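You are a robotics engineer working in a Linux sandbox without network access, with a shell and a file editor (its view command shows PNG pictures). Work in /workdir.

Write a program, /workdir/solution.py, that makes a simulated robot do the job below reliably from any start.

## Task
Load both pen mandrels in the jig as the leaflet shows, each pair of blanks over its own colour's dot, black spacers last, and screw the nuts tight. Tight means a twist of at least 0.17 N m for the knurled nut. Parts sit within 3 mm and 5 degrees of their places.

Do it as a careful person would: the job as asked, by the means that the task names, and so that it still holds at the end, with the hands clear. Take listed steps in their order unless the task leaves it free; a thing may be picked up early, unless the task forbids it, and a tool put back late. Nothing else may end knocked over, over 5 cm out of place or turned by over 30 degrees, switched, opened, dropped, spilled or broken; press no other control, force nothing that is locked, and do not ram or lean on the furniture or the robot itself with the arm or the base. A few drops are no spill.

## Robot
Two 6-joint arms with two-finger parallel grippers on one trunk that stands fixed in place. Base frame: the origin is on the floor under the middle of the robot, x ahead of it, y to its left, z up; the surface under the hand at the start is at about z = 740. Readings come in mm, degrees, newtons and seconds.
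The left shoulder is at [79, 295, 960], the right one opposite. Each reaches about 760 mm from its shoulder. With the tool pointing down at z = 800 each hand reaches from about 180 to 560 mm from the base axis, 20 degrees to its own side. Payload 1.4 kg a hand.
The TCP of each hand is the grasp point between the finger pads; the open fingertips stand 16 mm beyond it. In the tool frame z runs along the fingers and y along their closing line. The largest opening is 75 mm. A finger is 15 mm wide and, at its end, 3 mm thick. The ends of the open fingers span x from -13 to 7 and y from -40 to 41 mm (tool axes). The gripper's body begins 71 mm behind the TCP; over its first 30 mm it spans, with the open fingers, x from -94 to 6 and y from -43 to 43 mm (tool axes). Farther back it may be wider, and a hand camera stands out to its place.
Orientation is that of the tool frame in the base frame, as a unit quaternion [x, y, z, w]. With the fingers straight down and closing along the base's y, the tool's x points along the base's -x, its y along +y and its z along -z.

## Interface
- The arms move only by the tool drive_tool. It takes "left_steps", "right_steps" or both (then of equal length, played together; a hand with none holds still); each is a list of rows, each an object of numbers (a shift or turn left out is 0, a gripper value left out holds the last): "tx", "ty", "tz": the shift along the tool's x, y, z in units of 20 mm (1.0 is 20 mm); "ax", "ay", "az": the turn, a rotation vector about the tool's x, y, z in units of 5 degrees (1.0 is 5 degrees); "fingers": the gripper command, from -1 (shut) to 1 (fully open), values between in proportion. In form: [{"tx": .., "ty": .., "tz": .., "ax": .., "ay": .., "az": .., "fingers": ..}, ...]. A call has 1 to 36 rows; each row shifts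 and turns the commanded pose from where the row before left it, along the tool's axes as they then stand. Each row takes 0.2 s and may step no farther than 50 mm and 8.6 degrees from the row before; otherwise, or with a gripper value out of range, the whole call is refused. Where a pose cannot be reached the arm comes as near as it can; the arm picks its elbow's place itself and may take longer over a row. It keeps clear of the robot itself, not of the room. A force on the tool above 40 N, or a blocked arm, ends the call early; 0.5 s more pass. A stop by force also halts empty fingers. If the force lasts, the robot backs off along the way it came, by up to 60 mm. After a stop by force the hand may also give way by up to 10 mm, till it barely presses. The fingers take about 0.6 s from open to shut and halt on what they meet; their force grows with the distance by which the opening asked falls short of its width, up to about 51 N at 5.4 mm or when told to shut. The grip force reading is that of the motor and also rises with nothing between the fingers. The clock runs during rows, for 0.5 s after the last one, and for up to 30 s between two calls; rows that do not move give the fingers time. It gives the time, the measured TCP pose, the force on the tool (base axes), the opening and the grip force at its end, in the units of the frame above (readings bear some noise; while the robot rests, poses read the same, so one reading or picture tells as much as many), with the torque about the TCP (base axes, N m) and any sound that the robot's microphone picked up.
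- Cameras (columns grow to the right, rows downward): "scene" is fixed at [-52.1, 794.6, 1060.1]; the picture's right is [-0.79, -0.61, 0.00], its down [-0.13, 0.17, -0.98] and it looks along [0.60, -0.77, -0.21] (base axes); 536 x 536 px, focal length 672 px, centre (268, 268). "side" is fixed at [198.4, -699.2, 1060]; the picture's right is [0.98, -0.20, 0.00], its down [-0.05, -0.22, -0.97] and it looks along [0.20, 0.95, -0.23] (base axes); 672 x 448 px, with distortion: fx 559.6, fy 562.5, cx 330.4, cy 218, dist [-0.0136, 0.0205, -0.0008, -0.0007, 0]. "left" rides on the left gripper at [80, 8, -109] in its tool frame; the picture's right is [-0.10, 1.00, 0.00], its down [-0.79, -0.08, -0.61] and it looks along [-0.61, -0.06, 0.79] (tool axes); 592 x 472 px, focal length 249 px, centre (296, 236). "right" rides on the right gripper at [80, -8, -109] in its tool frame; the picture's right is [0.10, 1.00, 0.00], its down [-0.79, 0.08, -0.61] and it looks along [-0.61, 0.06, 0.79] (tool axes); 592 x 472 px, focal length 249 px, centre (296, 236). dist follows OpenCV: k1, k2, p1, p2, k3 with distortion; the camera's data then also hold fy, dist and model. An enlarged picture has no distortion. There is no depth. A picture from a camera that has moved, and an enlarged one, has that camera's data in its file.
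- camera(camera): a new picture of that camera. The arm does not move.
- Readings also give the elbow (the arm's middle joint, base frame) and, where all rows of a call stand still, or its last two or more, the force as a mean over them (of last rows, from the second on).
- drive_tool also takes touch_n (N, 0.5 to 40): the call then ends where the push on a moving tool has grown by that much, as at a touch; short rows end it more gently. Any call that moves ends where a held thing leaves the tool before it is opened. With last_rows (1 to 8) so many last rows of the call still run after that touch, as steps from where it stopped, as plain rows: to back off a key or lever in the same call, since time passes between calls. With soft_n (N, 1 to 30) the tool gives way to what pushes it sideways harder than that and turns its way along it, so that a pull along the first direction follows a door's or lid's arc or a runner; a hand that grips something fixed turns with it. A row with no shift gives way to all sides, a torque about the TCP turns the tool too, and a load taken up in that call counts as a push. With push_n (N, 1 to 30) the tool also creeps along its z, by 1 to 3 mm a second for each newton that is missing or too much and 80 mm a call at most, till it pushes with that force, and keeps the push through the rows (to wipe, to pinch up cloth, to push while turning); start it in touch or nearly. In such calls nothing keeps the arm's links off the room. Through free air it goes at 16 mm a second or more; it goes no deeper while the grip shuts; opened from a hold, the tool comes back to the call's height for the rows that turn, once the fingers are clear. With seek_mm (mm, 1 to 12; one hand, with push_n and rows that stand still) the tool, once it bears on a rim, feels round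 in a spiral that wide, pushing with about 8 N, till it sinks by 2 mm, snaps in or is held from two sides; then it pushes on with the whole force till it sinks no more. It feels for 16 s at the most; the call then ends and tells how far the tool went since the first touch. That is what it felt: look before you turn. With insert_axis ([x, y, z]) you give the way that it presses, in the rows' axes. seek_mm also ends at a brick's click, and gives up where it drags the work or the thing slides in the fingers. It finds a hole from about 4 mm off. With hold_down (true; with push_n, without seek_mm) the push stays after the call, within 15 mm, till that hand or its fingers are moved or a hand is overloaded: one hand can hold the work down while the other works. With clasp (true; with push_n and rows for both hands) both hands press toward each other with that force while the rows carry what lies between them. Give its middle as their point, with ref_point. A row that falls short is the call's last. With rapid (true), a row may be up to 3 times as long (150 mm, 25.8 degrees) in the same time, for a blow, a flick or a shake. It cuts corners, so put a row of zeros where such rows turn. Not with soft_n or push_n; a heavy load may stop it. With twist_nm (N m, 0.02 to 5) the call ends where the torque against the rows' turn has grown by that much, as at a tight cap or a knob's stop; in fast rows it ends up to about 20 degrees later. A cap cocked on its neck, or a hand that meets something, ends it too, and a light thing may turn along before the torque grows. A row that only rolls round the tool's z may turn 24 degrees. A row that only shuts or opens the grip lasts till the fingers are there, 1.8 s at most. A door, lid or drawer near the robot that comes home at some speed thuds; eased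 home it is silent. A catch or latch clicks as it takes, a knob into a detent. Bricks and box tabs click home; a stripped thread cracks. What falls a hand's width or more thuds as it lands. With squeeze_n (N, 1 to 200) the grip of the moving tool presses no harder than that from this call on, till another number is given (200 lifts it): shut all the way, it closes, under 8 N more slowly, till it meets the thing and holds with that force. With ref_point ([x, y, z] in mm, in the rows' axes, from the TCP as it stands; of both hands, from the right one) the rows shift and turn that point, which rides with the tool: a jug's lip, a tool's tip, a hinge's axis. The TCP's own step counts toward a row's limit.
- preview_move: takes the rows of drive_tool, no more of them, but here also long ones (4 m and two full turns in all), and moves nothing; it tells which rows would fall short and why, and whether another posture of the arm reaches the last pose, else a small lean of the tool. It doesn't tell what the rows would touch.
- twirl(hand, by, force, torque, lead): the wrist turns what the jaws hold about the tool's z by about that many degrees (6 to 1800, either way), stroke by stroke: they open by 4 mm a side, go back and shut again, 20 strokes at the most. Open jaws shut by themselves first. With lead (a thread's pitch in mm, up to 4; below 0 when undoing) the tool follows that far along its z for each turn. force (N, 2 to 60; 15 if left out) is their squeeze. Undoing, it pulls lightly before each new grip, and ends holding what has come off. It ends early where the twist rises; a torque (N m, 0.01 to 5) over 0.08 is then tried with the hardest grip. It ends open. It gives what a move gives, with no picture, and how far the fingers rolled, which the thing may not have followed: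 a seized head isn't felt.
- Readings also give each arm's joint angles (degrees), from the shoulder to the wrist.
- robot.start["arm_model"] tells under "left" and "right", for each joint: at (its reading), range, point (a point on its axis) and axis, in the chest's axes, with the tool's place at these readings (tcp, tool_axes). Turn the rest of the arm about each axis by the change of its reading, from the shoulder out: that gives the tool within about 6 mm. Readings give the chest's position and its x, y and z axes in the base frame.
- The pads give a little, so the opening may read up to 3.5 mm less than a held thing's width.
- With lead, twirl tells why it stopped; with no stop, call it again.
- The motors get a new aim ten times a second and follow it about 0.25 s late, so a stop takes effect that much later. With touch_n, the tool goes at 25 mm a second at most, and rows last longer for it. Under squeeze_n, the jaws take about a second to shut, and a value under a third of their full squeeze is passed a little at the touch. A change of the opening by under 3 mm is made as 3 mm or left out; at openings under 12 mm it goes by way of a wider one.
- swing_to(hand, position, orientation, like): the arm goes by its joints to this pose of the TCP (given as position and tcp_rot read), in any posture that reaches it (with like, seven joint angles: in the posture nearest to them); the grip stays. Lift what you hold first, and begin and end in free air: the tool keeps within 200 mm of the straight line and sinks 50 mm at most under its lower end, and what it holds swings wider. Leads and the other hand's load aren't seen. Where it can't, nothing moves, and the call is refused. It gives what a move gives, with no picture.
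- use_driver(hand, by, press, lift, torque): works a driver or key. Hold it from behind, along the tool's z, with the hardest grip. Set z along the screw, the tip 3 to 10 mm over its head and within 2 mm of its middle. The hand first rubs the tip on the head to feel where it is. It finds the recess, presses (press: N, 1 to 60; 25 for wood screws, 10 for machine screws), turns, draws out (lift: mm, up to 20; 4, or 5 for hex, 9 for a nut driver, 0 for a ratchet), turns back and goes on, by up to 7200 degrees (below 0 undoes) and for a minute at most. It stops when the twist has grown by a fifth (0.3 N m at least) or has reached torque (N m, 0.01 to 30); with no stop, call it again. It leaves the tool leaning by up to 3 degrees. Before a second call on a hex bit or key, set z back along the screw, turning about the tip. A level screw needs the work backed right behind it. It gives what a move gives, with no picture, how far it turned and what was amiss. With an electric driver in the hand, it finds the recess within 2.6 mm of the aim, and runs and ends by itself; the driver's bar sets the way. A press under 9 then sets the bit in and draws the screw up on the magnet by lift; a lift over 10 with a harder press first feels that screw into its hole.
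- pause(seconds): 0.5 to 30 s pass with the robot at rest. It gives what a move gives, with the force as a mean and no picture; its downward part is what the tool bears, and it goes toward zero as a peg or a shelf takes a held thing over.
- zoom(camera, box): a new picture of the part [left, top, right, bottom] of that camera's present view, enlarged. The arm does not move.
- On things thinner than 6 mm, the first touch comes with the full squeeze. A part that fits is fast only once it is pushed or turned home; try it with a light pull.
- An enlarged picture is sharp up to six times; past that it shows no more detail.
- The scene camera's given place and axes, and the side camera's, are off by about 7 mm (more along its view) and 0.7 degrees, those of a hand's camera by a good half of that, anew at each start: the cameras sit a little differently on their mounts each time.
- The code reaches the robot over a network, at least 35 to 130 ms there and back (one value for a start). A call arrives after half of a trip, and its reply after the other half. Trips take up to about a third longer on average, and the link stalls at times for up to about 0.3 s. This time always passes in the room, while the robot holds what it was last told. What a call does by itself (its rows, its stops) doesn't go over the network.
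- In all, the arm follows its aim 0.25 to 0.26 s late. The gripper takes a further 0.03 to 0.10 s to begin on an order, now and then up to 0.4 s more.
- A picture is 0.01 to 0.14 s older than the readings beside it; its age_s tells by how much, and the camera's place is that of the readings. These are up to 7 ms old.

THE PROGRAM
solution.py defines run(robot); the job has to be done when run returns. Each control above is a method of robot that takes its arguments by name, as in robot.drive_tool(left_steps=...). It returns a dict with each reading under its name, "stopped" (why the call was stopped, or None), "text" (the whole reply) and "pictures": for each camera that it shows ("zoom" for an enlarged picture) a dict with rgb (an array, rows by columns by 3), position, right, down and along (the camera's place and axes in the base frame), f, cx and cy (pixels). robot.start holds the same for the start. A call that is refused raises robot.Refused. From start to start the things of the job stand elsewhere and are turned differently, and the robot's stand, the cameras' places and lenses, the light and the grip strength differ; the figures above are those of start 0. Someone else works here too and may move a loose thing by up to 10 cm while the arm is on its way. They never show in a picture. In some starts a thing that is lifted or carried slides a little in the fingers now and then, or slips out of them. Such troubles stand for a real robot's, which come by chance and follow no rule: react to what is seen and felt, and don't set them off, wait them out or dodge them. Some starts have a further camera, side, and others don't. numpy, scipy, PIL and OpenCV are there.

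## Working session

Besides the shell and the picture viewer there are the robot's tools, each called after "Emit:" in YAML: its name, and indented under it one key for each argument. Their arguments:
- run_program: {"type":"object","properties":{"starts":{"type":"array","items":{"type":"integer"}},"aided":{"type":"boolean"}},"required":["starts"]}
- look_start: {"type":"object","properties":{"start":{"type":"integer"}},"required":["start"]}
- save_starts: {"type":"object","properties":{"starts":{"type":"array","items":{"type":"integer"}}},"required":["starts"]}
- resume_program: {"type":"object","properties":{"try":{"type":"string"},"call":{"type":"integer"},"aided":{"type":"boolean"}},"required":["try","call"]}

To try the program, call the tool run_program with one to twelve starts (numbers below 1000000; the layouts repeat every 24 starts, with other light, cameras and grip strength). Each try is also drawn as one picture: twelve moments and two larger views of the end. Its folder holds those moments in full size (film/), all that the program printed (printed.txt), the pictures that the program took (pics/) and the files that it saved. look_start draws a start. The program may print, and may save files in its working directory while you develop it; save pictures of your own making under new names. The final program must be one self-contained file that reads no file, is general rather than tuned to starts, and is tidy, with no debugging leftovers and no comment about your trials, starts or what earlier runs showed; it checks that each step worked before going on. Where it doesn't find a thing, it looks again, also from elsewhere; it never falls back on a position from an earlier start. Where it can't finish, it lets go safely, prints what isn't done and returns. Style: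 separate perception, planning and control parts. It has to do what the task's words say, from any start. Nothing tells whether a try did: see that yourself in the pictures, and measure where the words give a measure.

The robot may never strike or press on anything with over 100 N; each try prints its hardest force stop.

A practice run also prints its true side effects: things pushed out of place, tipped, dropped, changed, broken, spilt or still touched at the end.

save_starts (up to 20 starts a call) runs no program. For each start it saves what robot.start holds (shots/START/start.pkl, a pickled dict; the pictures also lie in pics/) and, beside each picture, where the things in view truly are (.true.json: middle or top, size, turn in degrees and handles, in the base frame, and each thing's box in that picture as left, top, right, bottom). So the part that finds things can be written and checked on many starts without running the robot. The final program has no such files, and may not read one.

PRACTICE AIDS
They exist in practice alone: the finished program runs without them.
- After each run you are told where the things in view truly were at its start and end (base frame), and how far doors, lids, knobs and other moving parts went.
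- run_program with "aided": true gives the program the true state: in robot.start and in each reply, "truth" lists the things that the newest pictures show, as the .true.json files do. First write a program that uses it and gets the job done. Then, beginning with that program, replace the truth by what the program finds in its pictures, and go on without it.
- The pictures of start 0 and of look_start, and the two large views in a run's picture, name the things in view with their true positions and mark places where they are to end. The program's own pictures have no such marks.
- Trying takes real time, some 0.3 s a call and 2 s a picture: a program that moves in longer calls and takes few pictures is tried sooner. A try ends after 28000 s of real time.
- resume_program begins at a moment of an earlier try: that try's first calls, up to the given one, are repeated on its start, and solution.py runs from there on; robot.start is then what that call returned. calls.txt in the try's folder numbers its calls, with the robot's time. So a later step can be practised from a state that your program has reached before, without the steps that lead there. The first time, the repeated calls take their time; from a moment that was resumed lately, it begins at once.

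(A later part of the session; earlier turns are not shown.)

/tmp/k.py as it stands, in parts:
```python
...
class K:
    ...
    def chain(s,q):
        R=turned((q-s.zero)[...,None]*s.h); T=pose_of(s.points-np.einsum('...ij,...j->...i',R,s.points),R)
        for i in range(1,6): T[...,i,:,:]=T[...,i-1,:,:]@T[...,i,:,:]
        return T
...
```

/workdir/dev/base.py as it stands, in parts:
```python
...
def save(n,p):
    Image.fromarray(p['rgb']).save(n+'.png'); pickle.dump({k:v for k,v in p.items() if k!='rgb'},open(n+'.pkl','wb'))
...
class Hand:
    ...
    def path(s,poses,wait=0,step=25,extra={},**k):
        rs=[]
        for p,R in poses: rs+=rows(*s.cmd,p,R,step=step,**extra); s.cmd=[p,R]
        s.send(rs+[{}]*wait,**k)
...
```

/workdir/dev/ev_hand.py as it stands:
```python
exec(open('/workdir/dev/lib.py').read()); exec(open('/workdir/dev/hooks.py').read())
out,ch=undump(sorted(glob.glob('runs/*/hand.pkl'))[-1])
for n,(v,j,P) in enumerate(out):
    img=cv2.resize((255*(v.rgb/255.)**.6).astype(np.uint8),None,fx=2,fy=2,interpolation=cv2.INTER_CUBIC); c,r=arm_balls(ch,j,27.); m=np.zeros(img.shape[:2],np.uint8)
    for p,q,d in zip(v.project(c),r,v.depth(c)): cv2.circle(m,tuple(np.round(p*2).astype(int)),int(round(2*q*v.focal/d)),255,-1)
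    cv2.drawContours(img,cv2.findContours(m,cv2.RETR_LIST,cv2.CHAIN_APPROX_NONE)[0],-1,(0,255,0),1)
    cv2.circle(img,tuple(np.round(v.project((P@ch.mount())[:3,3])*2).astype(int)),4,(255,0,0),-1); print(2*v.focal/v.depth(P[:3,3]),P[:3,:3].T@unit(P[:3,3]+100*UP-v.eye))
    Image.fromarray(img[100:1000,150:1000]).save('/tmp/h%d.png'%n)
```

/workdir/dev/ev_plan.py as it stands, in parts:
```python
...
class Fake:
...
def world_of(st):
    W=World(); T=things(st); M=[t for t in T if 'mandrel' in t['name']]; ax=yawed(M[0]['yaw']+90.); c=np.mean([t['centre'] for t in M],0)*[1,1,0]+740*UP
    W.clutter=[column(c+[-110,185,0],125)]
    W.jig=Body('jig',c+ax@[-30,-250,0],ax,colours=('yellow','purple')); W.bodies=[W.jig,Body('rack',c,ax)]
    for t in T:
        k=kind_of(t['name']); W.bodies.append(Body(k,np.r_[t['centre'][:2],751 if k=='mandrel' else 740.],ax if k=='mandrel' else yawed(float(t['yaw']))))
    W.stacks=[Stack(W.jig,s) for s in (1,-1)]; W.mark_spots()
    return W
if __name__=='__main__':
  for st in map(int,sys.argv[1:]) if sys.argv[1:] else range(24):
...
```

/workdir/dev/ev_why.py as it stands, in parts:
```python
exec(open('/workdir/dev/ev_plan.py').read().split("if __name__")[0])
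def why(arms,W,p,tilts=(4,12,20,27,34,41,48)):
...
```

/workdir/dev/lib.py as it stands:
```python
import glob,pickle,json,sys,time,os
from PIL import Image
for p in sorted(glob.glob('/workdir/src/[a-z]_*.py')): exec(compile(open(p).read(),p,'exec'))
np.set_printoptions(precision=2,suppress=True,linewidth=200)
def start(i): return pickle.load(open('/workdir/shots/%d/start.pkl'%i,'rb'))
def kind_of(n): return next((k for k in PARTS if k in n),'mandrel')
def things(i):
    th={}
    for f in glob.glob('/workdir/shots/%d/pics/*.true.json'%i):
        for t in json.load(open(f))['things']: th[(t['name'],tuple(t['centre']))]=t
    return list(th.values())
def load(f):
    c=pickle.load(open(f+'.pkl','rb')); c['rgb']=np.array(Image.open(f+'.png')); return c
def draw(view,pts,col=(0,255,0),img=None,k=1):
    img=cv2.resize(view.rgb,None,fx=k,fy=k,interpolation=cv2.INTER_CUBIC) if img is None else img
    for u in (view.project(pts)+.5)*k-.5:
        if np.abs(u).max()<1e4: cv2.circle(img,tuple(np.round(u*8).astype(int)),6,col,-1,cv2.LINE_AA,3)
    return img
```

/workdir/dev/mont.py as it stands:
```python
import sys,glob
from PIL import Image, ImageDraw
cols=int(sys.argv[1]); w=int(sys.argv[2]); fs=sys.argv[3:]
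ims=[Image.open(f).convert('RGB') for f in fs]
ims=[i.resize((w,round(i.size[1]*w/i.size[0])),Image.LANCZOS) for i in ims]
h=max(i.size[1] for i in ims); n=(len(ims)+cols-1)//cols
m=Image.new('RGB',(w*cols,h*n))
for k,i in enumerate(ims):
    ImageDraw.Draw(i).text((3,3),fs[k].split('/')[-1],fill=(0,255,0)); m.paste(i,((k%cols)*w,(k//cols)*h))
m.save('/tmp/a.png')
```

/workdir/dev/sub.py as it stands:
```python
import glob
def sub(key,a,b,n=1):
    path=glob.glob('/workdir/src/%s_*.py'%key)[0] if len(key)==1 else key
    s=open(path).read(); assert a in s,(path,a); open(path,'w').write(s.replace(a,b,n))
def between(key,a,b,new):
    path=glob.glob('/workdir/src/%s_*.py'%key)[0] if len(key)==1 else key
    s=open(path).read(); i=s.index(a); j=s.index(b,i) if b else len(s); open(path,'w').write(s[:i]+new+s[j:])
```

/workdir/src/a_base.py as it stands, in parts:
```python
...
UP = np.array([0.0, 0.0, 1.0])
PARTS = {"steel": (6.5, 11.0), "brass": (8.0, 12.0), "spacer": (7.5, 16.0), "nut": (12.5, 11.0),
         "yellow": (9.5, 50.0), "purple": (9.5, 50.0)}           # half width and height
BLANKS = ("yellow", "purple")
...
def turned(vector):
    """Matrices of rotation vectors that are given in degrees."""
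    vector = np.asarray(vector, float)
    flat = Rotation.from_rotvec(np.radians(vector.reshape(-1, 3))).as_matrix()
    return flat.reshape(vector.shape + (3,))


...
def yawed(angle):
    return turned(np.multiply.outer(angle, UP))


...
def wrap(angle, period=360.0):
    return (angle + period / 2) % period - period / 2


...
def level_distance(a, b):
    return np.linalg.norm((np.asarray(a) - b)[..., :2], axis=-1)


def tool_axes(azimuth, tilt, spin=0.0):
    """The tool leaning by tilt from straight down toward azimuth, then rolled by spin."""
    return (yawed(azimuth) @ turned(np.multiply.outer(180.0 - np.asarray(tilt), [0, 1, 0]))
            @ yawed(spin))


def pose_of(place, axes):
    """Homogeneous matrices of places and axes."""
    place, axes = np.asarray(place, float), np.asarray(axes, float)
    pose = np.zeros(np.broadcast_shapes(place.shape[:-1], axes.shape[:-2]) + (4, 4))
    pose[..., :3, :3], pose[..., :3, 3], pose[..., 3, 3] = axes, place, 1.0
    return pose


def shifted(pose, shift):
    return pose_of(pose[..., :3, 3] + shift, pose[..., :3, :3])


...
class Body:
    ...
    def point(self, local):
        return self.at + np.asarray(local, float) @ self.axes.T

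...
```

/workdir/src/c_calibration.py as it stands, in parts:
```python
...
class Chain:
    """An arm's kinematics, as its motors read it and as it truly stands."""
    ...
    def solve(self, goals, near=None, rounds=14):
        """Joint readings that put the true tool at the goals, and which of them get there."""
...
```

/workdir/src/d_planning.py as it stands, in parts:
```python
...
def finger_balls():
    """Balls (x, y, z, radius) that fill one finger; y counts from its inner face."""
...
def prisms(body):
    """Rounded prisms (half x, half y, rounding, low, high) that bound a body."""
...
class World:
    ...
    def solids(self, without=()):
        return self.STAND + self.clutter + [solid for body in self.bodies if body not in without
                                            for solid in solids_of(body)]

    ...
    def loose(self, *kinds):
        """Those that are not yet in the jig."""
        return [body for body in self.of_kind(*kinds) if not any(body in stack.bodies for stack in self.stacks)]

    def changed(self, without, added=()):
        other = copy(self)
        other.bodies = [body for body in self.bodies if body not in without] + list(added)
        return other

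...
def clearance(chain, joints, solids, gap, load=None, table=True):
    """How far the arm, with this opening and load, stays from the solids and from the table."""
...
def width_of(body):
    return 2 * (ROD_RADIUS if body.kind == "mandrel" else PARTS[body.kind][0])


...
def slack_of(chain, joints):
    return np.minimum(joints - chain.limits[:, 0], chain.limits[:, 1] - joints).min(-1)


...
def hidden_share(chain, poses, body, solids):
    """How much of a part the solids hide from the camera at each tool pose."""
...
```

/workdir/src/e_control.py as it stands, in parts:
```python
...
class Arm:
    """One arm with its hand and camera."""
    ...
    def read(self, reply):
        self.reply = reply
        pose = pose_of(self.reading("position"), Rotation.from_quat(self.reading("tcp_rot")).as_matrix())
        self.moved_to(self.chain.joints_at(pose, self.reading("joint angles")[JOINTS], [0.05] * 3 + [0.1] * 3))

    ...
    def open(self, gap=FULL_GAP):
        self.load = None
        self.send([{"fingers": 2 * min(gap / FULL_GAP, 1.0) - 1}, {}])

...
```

```bash
cd /workdir && sed -n 330,660p src/b_perception.py
```

```text
        for scale in (reach, reach / 2, reach / 3, reach / 3):
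            trust = 0.3 * weight / (1 + ((gap - slope @ step) / scale) ** 2)
            step = np.linalg.solve((slope.T * trust) @ slope + np.diag(spread ** -2.0),
                                   (slope.T * trust) @ gap - moved / spread ** 2)
        moved += step
        body = body.moved(step[:3], step[3:])
    return body


def slide(body, view, radius, scales=(1.0,), turns=((0, 0, 0),), detail=1):
    """Search radius pixels round the body's place in one view; scales move it along the line of sight."""
    steps = np.arange(-int(radius), int(radius) + 1)
    shifts = np.stack(np.meshgrid(steps, steps), -1).reshape(-1, 2).astype(np.float32)
    middle = view.project(body.middle)
    best = replace(body, score=-1.0)
    for turn in turns:
        trial = body.moved(0.0, turn)
        pixels, normals = view.trace(*contour(trial, view.eye, detail))
        for scale in scales:
            tried = (middle + (pixels - middle) * scale).astype(np.float32) + shifts[:, None]
            scores = view.edges.agreement(tried, normals.astype(np.float32)).mean(1)
            k = scores.argmax()
            if scores[k] > best.score:
                place = view.eye + view.ray(middle + shifts[k]) * view.depth(body.middle) / scale
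                best = replace(trial.moved(place - body.middle), score=float(scores[k]))
    return best


def locate(body, view, radius, turning=(0, 0, 0), farther=0.03):
    """Find a body in a close view: within radius mm, a turn either way and a share of its distance."""
    depth, turning = view.depth(body.middle), np.array(turning, float)
    turns = np.outer(evenly(np.linalg.norm(turning), 3.0), unit(turning))
    fine = body.kind == "mandrel" and body.middle[2] - body.at[2] > COLLAR_TOP
    coarse = view.reduced(min(1.0, (6.0 if fine else 2.5) * depth / view.focal))
    rough = slide(body, coarse, radius * coarse.focal / depth, 1 + evenly(farther, 0.015 if fine else 0.03), turns, 2)
    spread = [3, 3, 3, *np.abs(turning) / 2]
    starts = [fit(rough, [coarse], spread, (2, 2), 2)]
    ray = (starts[0].middle - view.eye) / view.depth(starts[0].middle)
    starts += [starts[0].moved(view.eye + ray * (depth + change) - starts[0].middle) for change in (-2.5, 0, 2.5)]
    found = [fit(start, [view], spread, (3, 2, 2), 3) for start in starts]
    for trial in found:
        trial.score = match(trial, view, 3, 0.5) or 0.0
    return max(found, key=lambda trial: trial.score)


@dataclass
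class Fix:
    """A body as one look found it; its place is less sure along the line of sight than across it."""
    body: Body
    sight: np.ndarray
    along: float = 1.0
    view: View = None

    def weight(self, blur):
        """blur is how far the hand's readings may have strayed since the look."""
        across, along = 0.12 ** 2 + blur ** 2, self.along ** 2 + blur ** 2
        return np.eye(3) / across + np.outer(self.sight, self.sight) * (1 / along - 1 / across)


def combined(fixes, blur=0.8):
    """The body of the last fix, moved to the place that fits them all."""
    weights = np.array([fix.weight(blur * (fix is not fixes[-1])) for fix in fixes])
    places = np.array([fix.body.middle for fix in fixes])
    trust = np.ones(len(fixes))
    for _ in range(4):
        place = np.linalg.solve(np.einsum("n,nij->ij", trust, weights), np.einsum("n,nij,nj->i", trust, weights, places))
        trust = 1 / (1 + np.einsum("ni,nij,nj->n", places - place, weights, places - place) / 5)
    return fixes[-1].body.moved(place - places[-1])


# ---- Colours ---------------------------------------------------------------------------

def tint(colour):
    """Brightness, yellowness and purpleness of a colour given as logarithms over the table's."""
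    red, green, blue = np.moveaxis(colour, -1, 0)
    return (red + green + blue) / 3, (red + green) / 2 - blue, (red + blue) / 2 - green


def table_colour(view):
    """The commonest pale, plain colour in the view."""
    colour = view.edges.colour[::6, ::6].reshape(-1, 3)
    light, yellow, purple = tint(colour)
    plain = np.linalg.norm(view.edges.direction[::6, ::6], axis=-1).ravel() < 0.3
    pale = plain & (light > np.percentile(light, 90) - 0.45) & (yellow < 0.4) & (np.abs(purple) < 0.15)
    return np.median(colour[pale] if pale.sum() > 20 else colour, 0)


def colour_of(body, view):
    """The tint of a part against the table round it."""
    radius, height = PARTS[body.kind]
    toward = bearing(body.local(view.eye))
    inside = np.vstack([arc((radius + BORE_MOUTH) / 2, height, 10)]
                       + [arc(radius * 0.9, height * z, 5, toward, 55) for z in (0.3, 0.5, 0.7)])
    pixels = view.project(body.point(inside[:, :3]))
    shown = view.open_at(pixels)
    own = np.median(sample(view.edges.colour, pixels[shown] if shown.any() else pixels), 0)
    table = table_colour(view)
    rim = view.project(body.at + np.vstack([arc(radius + gap, 0, 16)[:, :3] for gap in (5, 11)]))
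    around = sample(view.edges.colour, rim)
    light, yellow, purple = tint(around - table)
    bare = (light > -0.6) & (np.abs(yellow) < 0.17) & (np.abs(purple) < 0.08)
    return (*tint(own - (np.median(around[bare], 0) if bare.sum() > 5 else table)), bare.mean())


def kinds_for(light, yellow, purple):
    if yellow > 0.38 and purple < 0.05:
        return ("brass", "nut", "yellow")
    if purple > 0.17 and yellow < 0.2:
        return ("purple",)
    if abs(purple) < 0.14 and -0.25 < yellow < 0.33:
        return ("spacer",) if light < -0.8 else ("steel",)
    return ()


# ---- Finding the loose parts -----------------------------------------------------------

def ring_kernel(radius):
    """Weights that sum up the edge directions round a circle."""
    half = int(radius + 2)
    x, y = np.meshgrid(*[np.arange(-half, half + 1.0)] * 2)
    band = np.maximum(0, 1 - np.abs(np.hypot(x, y) - radius) / 1.2)
    angle = 2 * np.arctan2(y, x)
    return [(band * wave(angle) / band.sum()).astype(np.float32) for wave in (np.cos, np.sin)]


def round_marks(view, height, cell=0.8, range_=520.0):
    """Pixels where a bore or a small round face may lie on a level plane."""
    border = np.stack(np.meshgrid(*[np.linspace(0, n, 24) for n in view.size]), -1).reshape(-1, 2)
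    ground = view.at_height(border, height)
    ground = ground[level_distance(ground, view.eye) < range_]
    if len(ground) < 20:
        return np.zeros((0, 2))
    xs, ys = (np.arange(ground[:, k].min() - 10, ground[:, k].max() + 10, cell) for k in (0, 1))
    corner = np.array([xs[0], ys[0], height]) - view.eye
    lens = np.array([[view.focal, 0, view.centre[0]], [0, view.focal, view.centre[1]], [0, 0, 1]])
    warp = lens @ view.axes.T @ np.c_[[cell, 0, 0], [0, cell, 0], corner]
    plan = cv2.warpPerspective(cv2.GaussianBlur(view.rgb, (0, 0), 0.6), warp, (len(xs), len(ys)),
                               flags=cv2.INTER_LINEAR | cv2.WARP_INVERSE_MAP,
                               borderMode=cv2.BORDER_REPLICATE)
    colour = np.log(plan.astype(np.float32) + 20)
    across, down = (cv2.Sobel(colour, -1, *order, scale=1 / 8) for order in ((1, 0), (0, 1)))
    add = np.ones((1, 3), np.float32)
    xx, yy, xy = (cv2.transform(p, add) for p in (across * across, down * down, across * down))
    total = xx + yy + view.edges.noise * 1.5
    cos, sin = (xx - yy) / total, 2 * xy / total

    def rings(*radii):
        return np.max([cv2.filter2D(cos, -1, a) + cv2.filter2D(sin, -1, b)
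                       for a, b in (ring_kernel(r / cell) for r in radii)], 0)

    bore, rim = rings(3.4, 4.4), rings(6.3, 7.5)
    merit = np.maximum(np.maximum(bore, rim), 0.65 * (bore + rim))
    rows, columns = np.nonzero((merit > 0.5) & (merit == cv2.dilate(merit, np.ones((11, 11)))))
    order = np.argsort(-merit[rows, columns])[:70]
    places = np.c_[xs[columns], ys[rows], np.full(len(rows), height)][order]
    return view.project(places[view.shows(places) & (level_distance(places, view.eye) < range_)])


def settle(body, view, slack=0.1):
    """Fit a part in one view, letting its distance vary by the share slack, and rate it."""
    distance = np.linalg.norm(body.middle - view.eye)
    spread = [slack * distance] * 3 + [0, 0, 20 if body.kind in BLANKS else 0]
    detail = 1 if view.focal / distance < 3 else 2
    body = fit(body, [view], spread, (3, 2, 2), detail)
    body.score = match(body, view, 1, 0.75) or 0.0
    *colour, bare = colour_of(body, view)
    if body.kind not in kinds_for(*colour) or bare < 0.3:
        body.score = 0.0
    return body


def find_parts(view, least=0.6):
    """The parts that stand on the table in this view."""
    table, found = table_colour(view), []
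    for pixel in round_marks(view, TABLE + 12):
        face = view.project(view.at_height(pixel, TABLE + 12) + arc(5.8, 0, 12)[:, :3])
        light, yellow, purple = tint(np.median(sample(view.edges.colour, face), 0) - table)
        kinds = kinds_for(light, yellow, purple)
        if kinds == ("steel",):
            kinds += ("spacer",)
        if light > 0.1:                                  # a face that mirrors a lamp
            kinds = ("steel", "brass", "nut")
        tried = []
        for kind in kinds:
            height = PARTS[kind][1]
            body = Body(kind, view.at_height(pixel, TABLE + height) - height * UP)
            body = slide(body, view, 3, (0.92, 1.0, 1.08), np.outer(range(0, 90 if kind in BLANKS else 1, 10), UP))
            if body.score > least - 0.25:
                tried.append(settle(body, view))
        found += sorted(tried, key=lambda b: -b.score)[:1]
    kept = []
    for body in sorted(found, key=lambda b: -b.score):
        pixel = view.project(body.middle)
        place = view.at_height(pixel, TABLE + body.height / 2)
        scale = view.depth(place) / view.depth(body.middle)
        body.at = place - UP * body.height / 2
        if body.score > least and 0.8 < scale < 1.25 and all(
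                level_distance(body.at, other.at) > 12 for other in kept):
            kept.append(body)
    return kept


# ---- Finding the jig and the mandrels --------------------------------------------------

def views_of(body, views):
    cuts = [view.cut(contour(body, view.eye)[0]) for view in views]
    return [cut for cut in cuts if cut is not None]


def confirm(body, views, spread, reaches=(6, 4, 3, 2)):
    """Fit a body to all views that show it, and rate it by the better half of them."""
    cuts = views_of(body, views)
    body = fit(body, cuts, spread, reaches)
    scores = sorted(match(body, cut, 1, 0.3) or 0.0 for cut in cuts)
    body.score = float(np.mean(scores[len(scores) // 2:])) if scores else 0.0
    return body


def dots(view):
    """Places on the level of the jig's plate where the view shows a yellow or a purple dot."""
    _, yellow, purple = tint(view.edges.colour - table_colour(view))
    places = []
    for blobs in ((yellow > 0.75) & (purple < -0.2), (purple > 0.25) & (yellow < 0.1)):
        _, _, stats, pixels = cv2.connectedComponentsWithStats(blobs.astype(np.uint8))
        corners = view.at_height(pixels[1:, None] + [[0, 0], [1, 0], [0, 1]], TABLE + JIG_HEIGHT)
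        cell = np.abs(np.cross(corners[:, 1] - corners[:, 0], corners[:, 2] - corners[:, 0])[:, 2])
        share = stats[1:, cv2.CC_STAT_AREA] * cell / (np.pi * DOT_RADIUS ** 2)
        places.append(corners[(share > 0.5) & (share < 1.7), 0])
    view.forget()
    return places


def find_jig(views):
    """The jig, with its y toward the purple dot; None if it is not seen."""
    tried = []
    for view in views:
        for yellow, purple in product(*dots(view)):
            if abs(level_distance(yellow, purple) - 2 * SOCKET_OFFSET) < 8:
                for side in (1, -1):
                    axes = yawed(bearing(purple - yellow) - 90 * side)
                    at = (yellow + purple) / 2 + axes @ [DOT_OFFSET, 0, -JIG_HEIGHT]
                    jig = fit(Body("jig", at, axes), [view], [4, 4, 4, 0, 0, 3], (6, 4, 3, 2))
                    jig.score, jig.colours = match(jig, view, 1, 0.5) or 0.0, ("yellow", "purple")[::side]
                    tried.append(jig)
        view.forget()
    best = max(tried, key=lambda jig: jig.score, default=None)
    return confirm(best, views, [4, 4, 3, 0, 0, 3]) if best and best.score > 0.5 else None


def find_rods(views, count, cell=3.0):
    """The likeliest places of upright mandrels, voted for by the upright edges in the views."""
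    xs, ys = np.arange(*AREA[0], cell), np.arange(*AREA[1], cell)
    grid = np.stack(np.meshgrid(xs, ys, [0.0], indexing="ij"), -1).reshape(-1, 3).astype(np.float32)
    votes, chances = np.zeros(len(grid)), np.zeros(len(grid))
    for view in views:
        blurred = cv2.GaussianBlur(view.edges.direction, (0, 0), 2.5)
        near = np.nonzero(view.shows(grid + (TABLE + 110) * UP))[0]
        for height in np.arange(90, 200, 12):
            pixels, normals = view.trace(grid[near] + (TABLE + height) * UP, UP)
            shown, (x, y), seen = view.open_at(pixels), normals.T, sample(blurred, pixels)
            votes[near] += shown * np.clip(seen[:, 0] * (x * x - y * y) + 2 * seen[:, 1] * x * y, 0, 0.5)
            chances[near] += shown
        view.forget()
    merit = (votes / (chances + 8)).reshape(len(xs), len(ys))
    peaks = np.flatnonzero(merit == cv2.dilate(merit, np.ones((13, 13))))
    return grid[peaks[np.argsort(-merit.ravel()[peaks])[:count]]]


def find_mandrels(views):
    """The two mandrels and their rack; None if they are not seen."""
    rods = [confirm(Body("mandrel", place + (TABLE + RACK_SEAT) * UP), views, [3, 3, 0, 0, 0, 0])
            for place in find_rods(views, 6)]
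    pairs = [(a, b) for a, b in combinations(rods, 2)
             if abs(level_distance(a.at, b.at) - RACK_PITCH) < 7 and min(a.score, b.score) > 0.4]
    if not pairs:
        return None
    a, b = max(pairs, key=lambda pair: pair[0].score + pair[1].score)
    axes = yawed(bearing(b.at - a.at))
    return replace(a, axes=axes), replace(b, axes=axes), Body("rack", (a.at + b.at) / 2 - RACK_SEAT * UP, axes)


# ---- Other things on the table ---------------------------------------------------------

def find_clutter(views, explained, cell=4.0):
    """Circles (place, radius) over the large patches that no view shows as bare table."""
    xs, ys = np.arange(AREA[0][0] + 60, AREA[0][1], cell), np.arange(*AREA[1], cell)
    cells = np.stack(np.meshgrid(xs, ys, TABLE, indexing="ij"), -1)[:, :, 0]
    seen, bare = np.zeros(cells.shape[:2], bool), explained(cells)
    for view in views:
        pixels = view.project(cells)
        shown = (view.shows(cells) & (pixels[..., 1] < 0.8 * view.size[1])
                 & (level_distance(cells, view.eye) < 2.5 * (view.eye[2] - TABLE)))
        light, yellow, purple = tint(sample(view.edges.colour, pixels) - table_colour(view))
        seen |= shown
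        bare |= shown & (light > -0.55) & (np.abs(yellow) < 0.17) & (np.abs(purple) < 0.08)
        view.forget()
    covered = cv2.medianBlur((seen & ~bare).astype(np.uint8), 5)
    depth, circles = cv2.distanceTransform(np.pad(covered, 1), cv2.DIST_L2, 5)[1:-1, 1:-1] * cell, []
    while depth.max() > 18 and len(circles) < 14:
        index = np.unravel_index(depth.argmax(), depth.shape)
        circles.append((cells[index], depth[index]))
        depth[level_distance(cells, cells[index]) + depth < depth[index] + 14] = 0
    return circles


# ---- The hand's own fingertips ---------------------------------------------------------

def find_fingertips(views, expected):
    """Pixels of the two dark fingertips, in views that differ only in what lies behind them."""
    grey = np.percentile([cv2.cvtColor(view.rgb, cv2.COLOR_RGB2GRAY) for view in views], 80, axis=0)
    tips = []
    for column, row in expected.astype(int):
        top, left = max(row - 60, 0), column - 70
        patch = grey[top:, left:column + 70]
        dark, light = np.percentile(patch, 3), np.median(patch)
        cover = np.clip((light - patch) / (light - dark) * 1.6 - 0.3, 0, 1)
        _, labels = cv2.connectedComponents((cover > 0.5).astype(np.uint8))
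        finger = labels == np.bincount(labels[-1], minlength=2)[1:].argmax() + 1
        cover *= cv2.dilate(finger.astype(np.uint8), np.ones((3, 3)))
        if not 200 < cover.sum() < 6000:
            return None
        end = np.interp(30.0, cover.sum(1).cumsum(), np.arange(len(cover)) + 0.5)
        cap = cover[:int(end) + 6].sum(0)
        tips.append([left + cap @ np.arange(len(cap)) / cap.sum(), top + end])
    return np.array(tips)
```

```bash
cd /workdir && python3 - <<'E'
import sys; sys.path.insert(0,'dev')
from sub import *
between('d','def finger_balls():','def prisms(body):','''def finger_balls():
    """Balls (x, y, z, radius) that fill one finger; y counts from its inner face."""
    balls = []
    for z in (14, 10.5, 6, 0.5, -6, -14, -23, -33, -44, -56):
        radius = (3 + 0.3 * (16 - z)) / 2
        low, high = np.interp(z, [-56, -44, -23, 14], [-98, -84, -44, -6.5]) + 1.3 * radius, 6.5 - radius
        balls += [(x, radius, z, radius) for x in np.linspace(low, high, int((high - low) / radius / 1.6) + 2)]
    return np.array(balls)


FINGER_BALLS = finger_balls()
HAND_BALLS = np.array([(x, y, -75, 14) for x in (-83, -63, -44, -25, -5) for y in (-32, -11, 11, 32)]
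                      + [(-80, 0, -96, 16)] + [(-43, 0, z, 31) for z in (-105, -130, -155, -178)]
                      + [(x, 0, -118, 9) for x in (0, 14, 28, 42, 56, 70)])
CAMERA_BALL = np.array([0, 0, -12, 19.0])                # in the camera's axes


''')
E
python3 dev/ev_hand.py && python3 dev/mont.py 2 800 /tmp/h0.png /tmp/h1.png /tmp/h2.png /tmp/h3.png; ls /tmp/h*.png
```

```text
3.315664106322706 [-0.07 -1.    0.06]
3.31576261514704 [-1.    0.06  0.06]
3.3150639383024587 [-0.75 -0.66  0.06]
/tmp/h0.png
/tmp/h1.png
/tmp/h2.pngTraceback (most recent call last):
  File "/workdir/dev/mont.py", line 4, in <module>
    ims=[Image.open(f).convert('RGB') for f in fs]
         ~~~~~~~~~~^^^
    fp = builtins.open(filename, "rb")
FileNotFoundError: [Errno 2] No such file or directory: '/tmp/h3.png'
```

```bash
cd /workdir && python3 dev/mont.py 3 600 /tmp/h0.png /tmp/h1.png /tmp/h2.png
```

```text
(no output)
```

View /tmp/a.png

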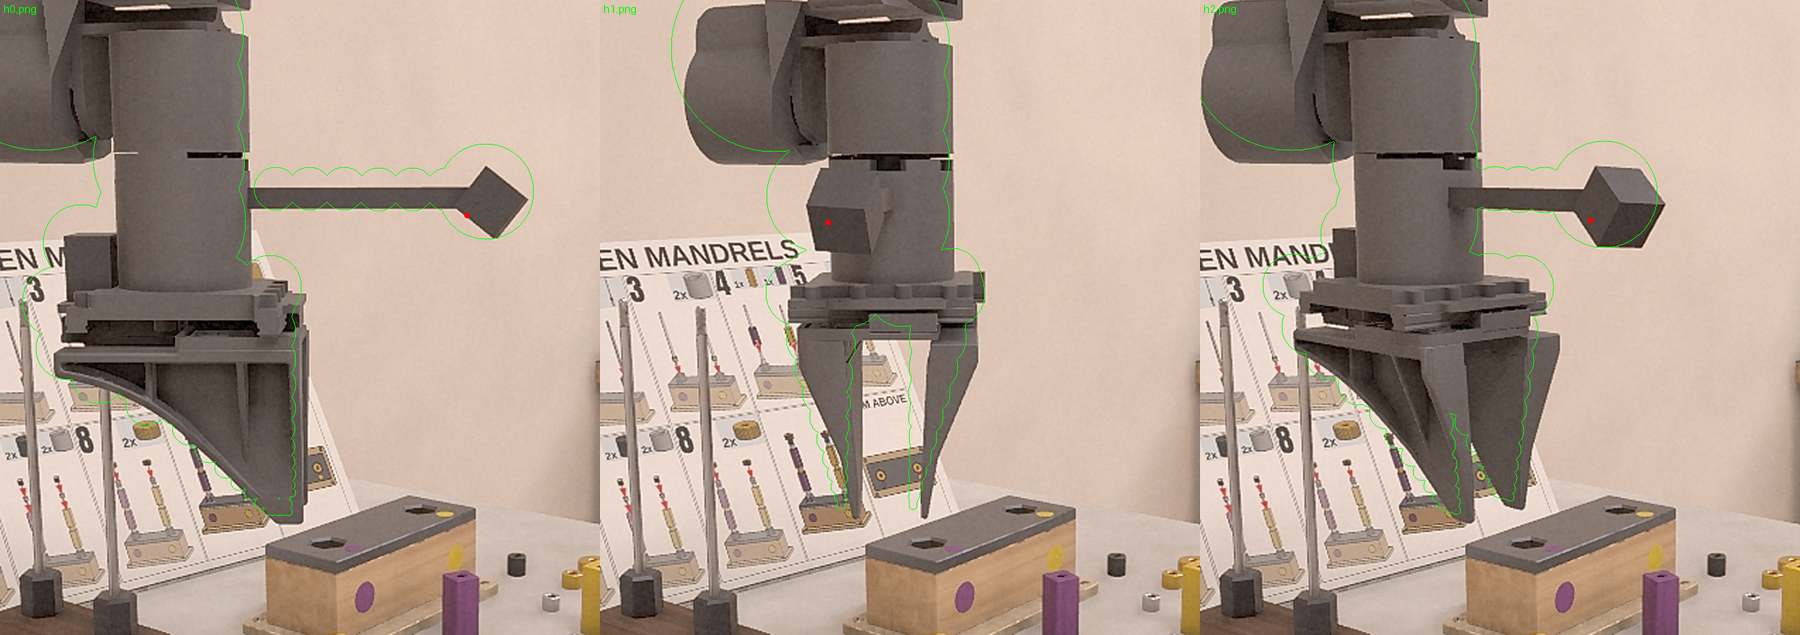

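```bash
cd /workdir && python3 dev/ev_why.py
```

```text
9 spacer [561.  21.] -34
   l ......................... ......................... ......................... ....cCCCCCCcccC.......... ...ccCCCCCCCCCCC......... ...CCCCCCCCCCCCC......... ...CCCCCCCCCCCCCC........
   r ......................... ......................... ......................... .............cCCCCC...... ...........CCCCCCCCCC.... ..........CCCCCCCCCCCc... .........CCCCCCCCCCCCC...
   later
   l ......................... ......................... ......................... ....cCCCCCCCCCC.......... ...ccCCCCCCCCCCC......... ...CCCCCCCCCCCCC......... ...CCCCCCCCCCCCCC........
   r ......................... ......................... ......................... .............CCCCCC...... ...........CCCCCCCCCC.... ..........CCCCCCCCCCCC... .........CCCCCCCCCCCCC...
10 spacer [631.  54.] 29
   l ......................... ......................... ......................... ......................... .......#cCCCc............ ......ccCCCCCCC.......... .....CCCCCCCCCCC.........
   r ......................... ......................... ......................... ......................... ......................... ......................... .............CCCCC.......
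   later
   l ......................... ......................... ......................... ......................... .......CCCCCC............ ......CCCCCCCCC.......... .....CCCCCCCCCCC.........
   r ......................... ......................... ......................... ......................... ......................... ......................... .............CCCCC.......
14 purple [634. 128.] 11
   l ......................... ......................... ......................... ......................... ......######HHH.......... .....c######HHcC......... .....CC#####HcCCC........
   later
   l ......................... ......................... ......................... ......................... ......#####cCCC.......... .....c######CCCC......... .....CC####CCCCCC........
14 yellow [661. 186.] 41
   l ......................... ......................... ......................... ......................... ........c######.......... .......cCc####CC......... ......CCCC####CCC........
   later
   l ......................... ......................... ......................... ......................... ........#######.......... .......ccc####CC......... ......CCCC####CCC........
16 spacer [539. 208.] -32
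   l CCCCCCCCCCCCCCCCCCCccHc.. CCCCCCCCCCCCCCCCCCCccHc.. CCCCCCCCCCCCCCCCCCCCCc... .CCCCCCCCCCCCCCCCCCCCC... .CCCCcCCCCCCCCCCCCCCCC... ..CCCcccCCCCCCCCCCCCC.... ..CCCCccCCCCCCCCCCCCC....
   later
   l CCCCCCCCCCCCCCCCCCCccCC.. CCCCCCCCCCCCCCCCCCCccCC.. CCCCCCCCCCCCCCCCCCCCCC... .CCcCCCCCCCCCCCCCCCCCC... .CCCCcCCCCCCCCCCCCCCCC... ..CCCcccCCCCCCCCCCCCC.... ..CCCcccCCCCCCCCCCCCC....
16 purple [632. 152.] 44
   l ......................... ......................... ......................... ........######........... ......####HHHHHH......... .....#####HcHHcCC........ .....#####HHHHcCC........
   later
   l ......................... ......................... ......................... ........cCCCCC........... ......##cCCCCCCC......... .....#####CCCCCCC........ .....#####CCCCcCC........
21 yellow [531.  71.] 39
   l #..................###... .#################....... .##################...... .##################...... .#########HHHHHH##....... .#######HcCcHHcCCC....... ..######HcCHHHcCCC.......
   r ......................... ......................... ......................... ......................... ............HHH######.... ...........HHHCCCc####... ..........cHHHCCCC####...
   later
   l c..................###... .cccccccccCCccccCC....... .#########C#####CCc...... .######cCCCCCcc#Ccc...... .#####cCCCCCCCcHCc....... .#####cCCCCCCCcCCC....... ..######cCCCcCCCCC.......
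   r ......................... ......................... ......................... ......................... ............CCCCCCCCC.... ...........CCCCCCCCCc#... ..........CCCCCCCCCC##...
```

```bash
cd /workdir && cat > dev/ev_map.py <<'E'
exec(open('/workdir/dev/ev_plan.py').read().split("if __name__")[0])
COL={'steel':(150,150,150),'brass':(200,160,0),'spacer':(0,0,0),'nut':(255,120,0),'yellow':(220,220,0),'purple':(160,0,200),'mandrel':(0,0,255),'jig':(150,90,40),'rack':(90,50,20)}
def map_of(W,title='',k=0.6):
    img=np.full((int(600*k),int(1000*k),3),255,np.uint8); px=lambda p:np.round(np.stack([500-p[...,1],780-p[...,0]],-1)*k).astype(np.int32)
    for b in W.bodies:
        for x,y,r,lo,hi in prisms(b):
            if x: cv2.polylines(img,[px(b.point([[x,y,0],[x,-y,0],[-x,-y,0],[-x,y,0]]))],True,COL[b.kind],2 if b.kind in BLANKS else 1)
            else: cv2.circle(img,tuple(px(b.at)),int(r*k+.5),COL[b.kind],-1)
    for P,h,r in W.clutter:
        if r: cv2.circle(img,tuple(px(P[:3,3])),int(r*k),(0,200,0),1)
    for s in (1,-1): cv2.circle(img,tuple(px(np.array([79.,295*s]))),int(560*k),(255,200,200),1)
    cv2.putText(img,title,(5,20),0,.6,(255,0,0),2); return img
if __name__=='__main__':
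    ims=[map_of(world_of(s),str(s)) for s in map(int,sys.argv[1:])]; ims+=[ims[0]*0]*(-len(ims)%3)
    Image.fromarray(np.vstack([np.hstack(ims[i:i+3]) for i in range(0,len(ims),3)])).save('/tmp/a.png')
E
python3 dev/ev_map.py 6 9 10 14 16 21; python3 - <<'E'
exec(open('/workdir/dev/lib.py').read())
print(Chain(start(0),'left').limits)
E
sed -n 1,110p src/c_calibration.py
```

```text
[[-144.  169.]
 [ -84.  114.]
 [  24.  171.]
 [ -84.   84.]
 [   6.  174.]
 [-114.  114.]]

# ======================================================================================
# Calibration: where the arms truly are, from what their cameras see
# ======================================================================================

JOINTS = [0, 1, 3, 4, 5, 6]
LINK_MASSES = np.array([0.0, 1.3, 1.0, 0.4, 0.4, 0.7])
TURN_WEIGHT = np.array([1, 1, 1, 3.5, 3.5, 3.5])        # weighs mm against degrees
FINGERTIP = np.array([5.0, 39.0, 14.0])                 # as the camera sees it, in the open hand

# An arm's errors: joint offsets, sag per N m, gear play, the pose of its foot and of its camera.
OFFSET, SAG, PLAY, FOOT, MOUNT = (slice(6 * k, 6 * k + 6) for k in range(5))
USUAL_ERRORS = np.array([0, 0, 0, 0, 0, 0,
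                         0, 0.04, 0, 0.28, 0.6, 0,
                         -0.15, -0.04, 0, -0.03, -0.07, -0.05,
                         0, 0, 0, 0, -0.8, 0,
                         0, 0, 0, 0, 0, 0])
ERROR_SPREAD = np.array([0.8, 0.8, 1, 3, 2.5, 3.5,
                         0.001, 0.03, 0.12, 0.3, 0.5, 0.1,
                         0.02, 0.03, 0.03, 0.04, 0.04, 0.04,
                         3, 3, 5, 0.4, 0.6, 0.3,
                         3.5, 3.5, 3.5, 0.3, 0.3, 0.3])


class Chain:
    """An arm's kinematics, as its motors read it and as it truly stands."""

    def __init__(self, start, side):
        model = start["arm_model"][side]
        chest = pose_of(start["chest position"], np.transpose(start["chest axes"]))
        self.zero, limits, points, hinges = (np.array(model[key], float)[JOINTS]
                                             for key in ("at", "range", "point", "axis"))
        self.limits = limits + [4, -4]
        self.limits[2, 0] = 24                           # keeps the elbow bent
        self.points, self.hinges = carried(chest, points), unit(hinges @ chest[:3, :3].T)
        self.tool = chest @ pose_of(model["tcp"], turned(turn_of(np.transpose(model["tool_axes"]))))
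        self.lens = View(start["pictures"][side])
        self.read_mount = np.linalg.inv(self.tool) @ self.lens.pose
        self.twists = np.zeros((6, 4, 4))
        self.twists[:, :3, :3] = np.cross(np.eye(3), self.hinges[:, None])
        self.twists[:, :3, 3] = np.cross(self.points, self.hinges)
        p = self.points
        self.mass_points = np.array([p[0], (p[1] + p[2]) / 2, (p[2] + p[3]) / 2, p[4], p[5],
                                     carried(self.tool, np.array([[-35.0, 0, -100]]))[0]])
        self.errors = USUAL_ERRORS.copy()

    def read_links(self, joints):
        """How each link has moved from where the arm's model gives it."""
        angle = np.radians(joints - self.zero)[..., None, None]
        links = np.eye(4) + np.sin(angle) * self.twists + (1 - np.cos(angle)) * (self.twists @ self.twists)
        for i in range(1, 6):
            links[..., i, :, :] = links[..., i - 1, :, :] @ links[..., i, :, :]
        return links

    @staticmethod
    def riding(links, points, weight=1.0):
        """One point on each link, or with weight 0 one direction."""
        return (links[..., :3, :3] @ points[..., None])[..., 0] + weight * links[..., :3, 3]

    def loads(self, joints):
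        """The torque of the arm's weight on each joint."""
        links = self.read_links(joints)
        outward = np.triu(np.ones((6, 6))) * LINK_MASSES
        moments = (outward @ self.riding(links, self.mass_points)
                   - outward.sum(1)[:, None] * self.riding(links, self.points))
        return (np.cross(moments, -9.81e-3 * UP) * self.riding(links, self.hinges, 0)).sum(-1)

    def links(self, joints, play=0.0, errors=None):
        errors = self.errors if errors is None else errors
        true = joints + errors[..., OFFSET] + errors[..., SAG] * self.loads(joints) + errors[..., PLAY] * play
        lean = turned(errors[..., FOOT][..., 3:])
        foot = pose_of(errors[..., FOOT][..., :3] + self.points[0] - lean @ self.points[0], lean)
        return foot[..., None, :, :] @ self.read_links(true)

    def read_pose(self, joints):
        return self.read_links(joints)[..., 5, :, :] @ self.tool

    def pose(self, joints, play=0.0, errors=None):
        return self.links(joints, play, errors)[..., 5, :, :] @ self.tool

    def mount(self, errors=None):
        shift, turn = np.split((self.errors if errors is None else errors)[..., MOUNT], 2, -1)
        return self.read_mount @ pose_of(shift, turned(turn))

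    def jacobian(self, links, point=(0, 0, 0)):
        """Shift of a point of the tool, and its turn, for a degree of each joint."""
        hinges = self.riding(links, self.hinges, 0)
        arms = carried(links[..., 5, :, :] @ self.tool, np.array([point], float)) - self.riding(links, self.points)
        return np.swapaxes(np.concatenate([np.radians(np.cross(hinges, arms)), hinges], -1), -1, -2)

    def solve(self, goals, near=None, rounds=14):
        """Joint readings that put the true tool at the goals, and which of them get there."""
        joints = np.zeros(goals.shape[:-2] + (6,)) + (self.guess(goals) if near is None else near)
        for _ in range(rounds):
            links = self.links(joints)
            miss = difference(goals, links[..., 5, :, :] @ self.tool) * TURN_WEIGHT
            if np.abs(miss).max() < 0.01:
                break
            slope = self.jacobian(links) * TURN_WEIGHT[:, None]
            across = np.swapaxes(slope, -1, -2)
            step = np.linalg.solve(across @ slope + 0.01 * np.eye(6), across @ miss[..., None])[..., 0]
            step /= np.maximum(1, np.abs(step).max(-1, keepdims=True) / 25)
            joints = np.clip(joints + step, *self.limits.T)
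        return joints, np.abs(miss).max(-1) < 0.2

    def guess(self, goals):
        wrists = carried(goals, np.array([[-43.0, 0, -165]]))[..., 0, :]
        swing = wrap(bearing(wrists - self.points[0]) - bearing(self.points[3] - self.points[0]))
        joints = np.zeros(swing.shape + (6,)) + [0, 25, 95, 20, 90, 0]
        joints[..., 0] = self.zero[0] + swing * self.hinges[0, 2]
```

View /tmp/a.png

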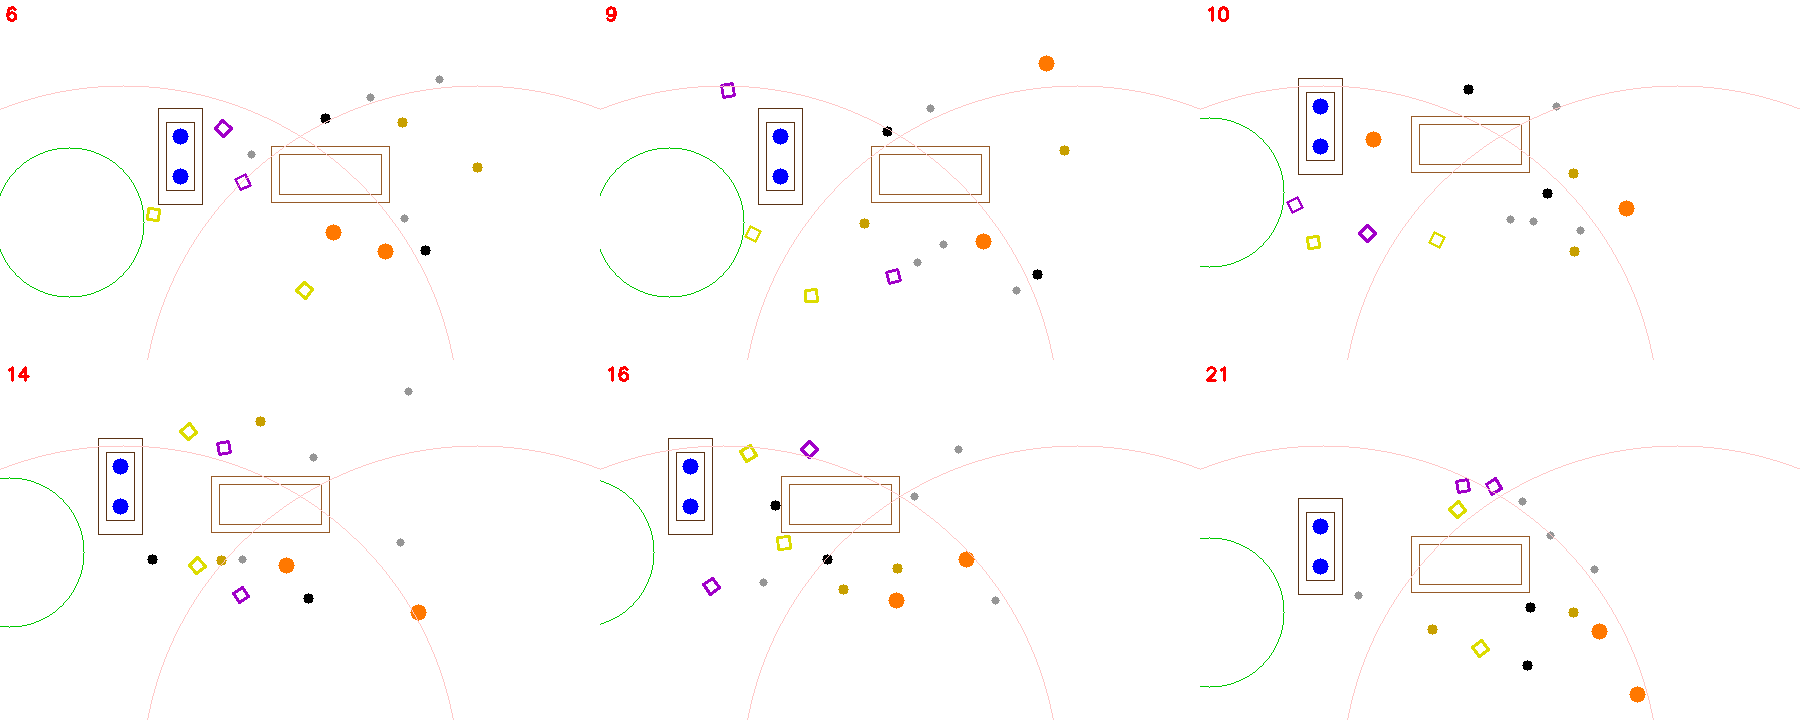

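```bash
cd /workdir && cat > dev/ev_lean.py <<'E'
exec(open('/workdir/dev/ev_plan.py').read().split("if __name__")[0])
def why(arms,W,p):
    sol=W.solids([p]); H=p.height-8+22; az=np.arange(-150,151,10.)
    for a in arms:
      for lean in (-30,-20,-10,0,10,20,30):
        best=[]
        for t in (-10,0,10,20,27,34,41):
            ax=yawed(az)@turned([lean,0,0])@tool_axes(0,t); h=36 if p.kind in BLANKS else 9.5
            P=pose_of(p.at+h*UP-ax@[1.5,0,12],ax)
            j,ok=a.chain.solve(P); j2,ok2=a.chain.solve(shifted(P,H*UP)); c=np.minimum(clearance(a.chain,j,sol,width_of(p)+12,table=False),clearance(a.chain,j2,sol,width_of(p)+12,table=False)); hid=hidden_share(a.chain,shifted(P,H*UP)[None],p,sol)[0]
            c=np.where(ok&ok2&(hid<.3)&(slack_of(a.chain,j)>1),c,-99); k=c.argmax(); best.append('%4d@%4d'%(c[k],az[k]) if c[k]>0 else '    .    ')
        if any('@' in b for b in best): print('  ',a.side[0],'%3d'%lean,*best)
for st,xy in ((9,(561,21)),(10,(631,54)),(16,(539,208)),(6,(580,-40))):
    W=world_of(st); W.clutter=[]; R=Fake(start(st)); arms=[Arm(R,h,W) for h in ('left','right')]; p=min(W.bodies,key=lambda b:level_distance(b.at,np.r_[xy,0])); print(st,p.kind,p.at[:2],round(wrap(p.yaw,90)))
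    why(arms,W.changed(W.loose(*PARTS)),p)
E
python3 dev/ev_lean.py
```

```text
9 spacer [561.  21.] -34
   l -30     .         .        3@   0   10@ -10    6@ -10    1@ -20    0@ -30
   l -20    5@  60    2@  60     .       13@ -10    8@ -40    6@ -50    2@ -50
   l -10    5@  70     .         .        9@ -20    2@ -50    0@ -60     .    
10 spacer [631.  54.] 29
   l -10     .         .         .         .         .         .        5@ -50
   l   0     .         .         .         .         .        5@ -50     .    
16 spacer [539. 208.] -32
   l -30    3@  80    5@  70    5@  50    4@  30    4@ -50    4@  20    4@  10
   l -20    4@  80    3@   0    2@  50    2@  30    1@  10    2@ -60    1@   0
   l -10    2@  80    0@  20     .         .         .        0@ -60    0@ -60
   l  10    1@ 110     .         .         .         .         .         .    
6 spacer [584. -41.] -41
   l -30    7@  50    6@  40   14@  20     .         .         .         .    
   l -20    2@  70     .         .         .         .         .       15@ -50
   l -10     .         .         .         .         .         .       10@ -60
   l   0     .         .         .         .         .        6@ -50    4@ -70
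   l  10     .         .         .         .         .        0@ -80    4@ -90
   l  20     .         .         .         .         .        1@-110    4@-110
   r -20     .         .         .         .         .        2@ 120    7@ 120
   r -10     .         .         .       10@  90   13@ 100   13@ 100   13@ 100
   r   0     .         .         .         .       14@  60   14@  80    9@  80
   r  10   13@ -80     .         .       12@ -30    2@ -50   18@  60   16@  70
   r  20    9@ -60   16@ -40   20@ -20     .         .       11@  50   21@  60
   r  30   18@ -40   17@ -30   18@ -10     .         .         .       13@  50
```

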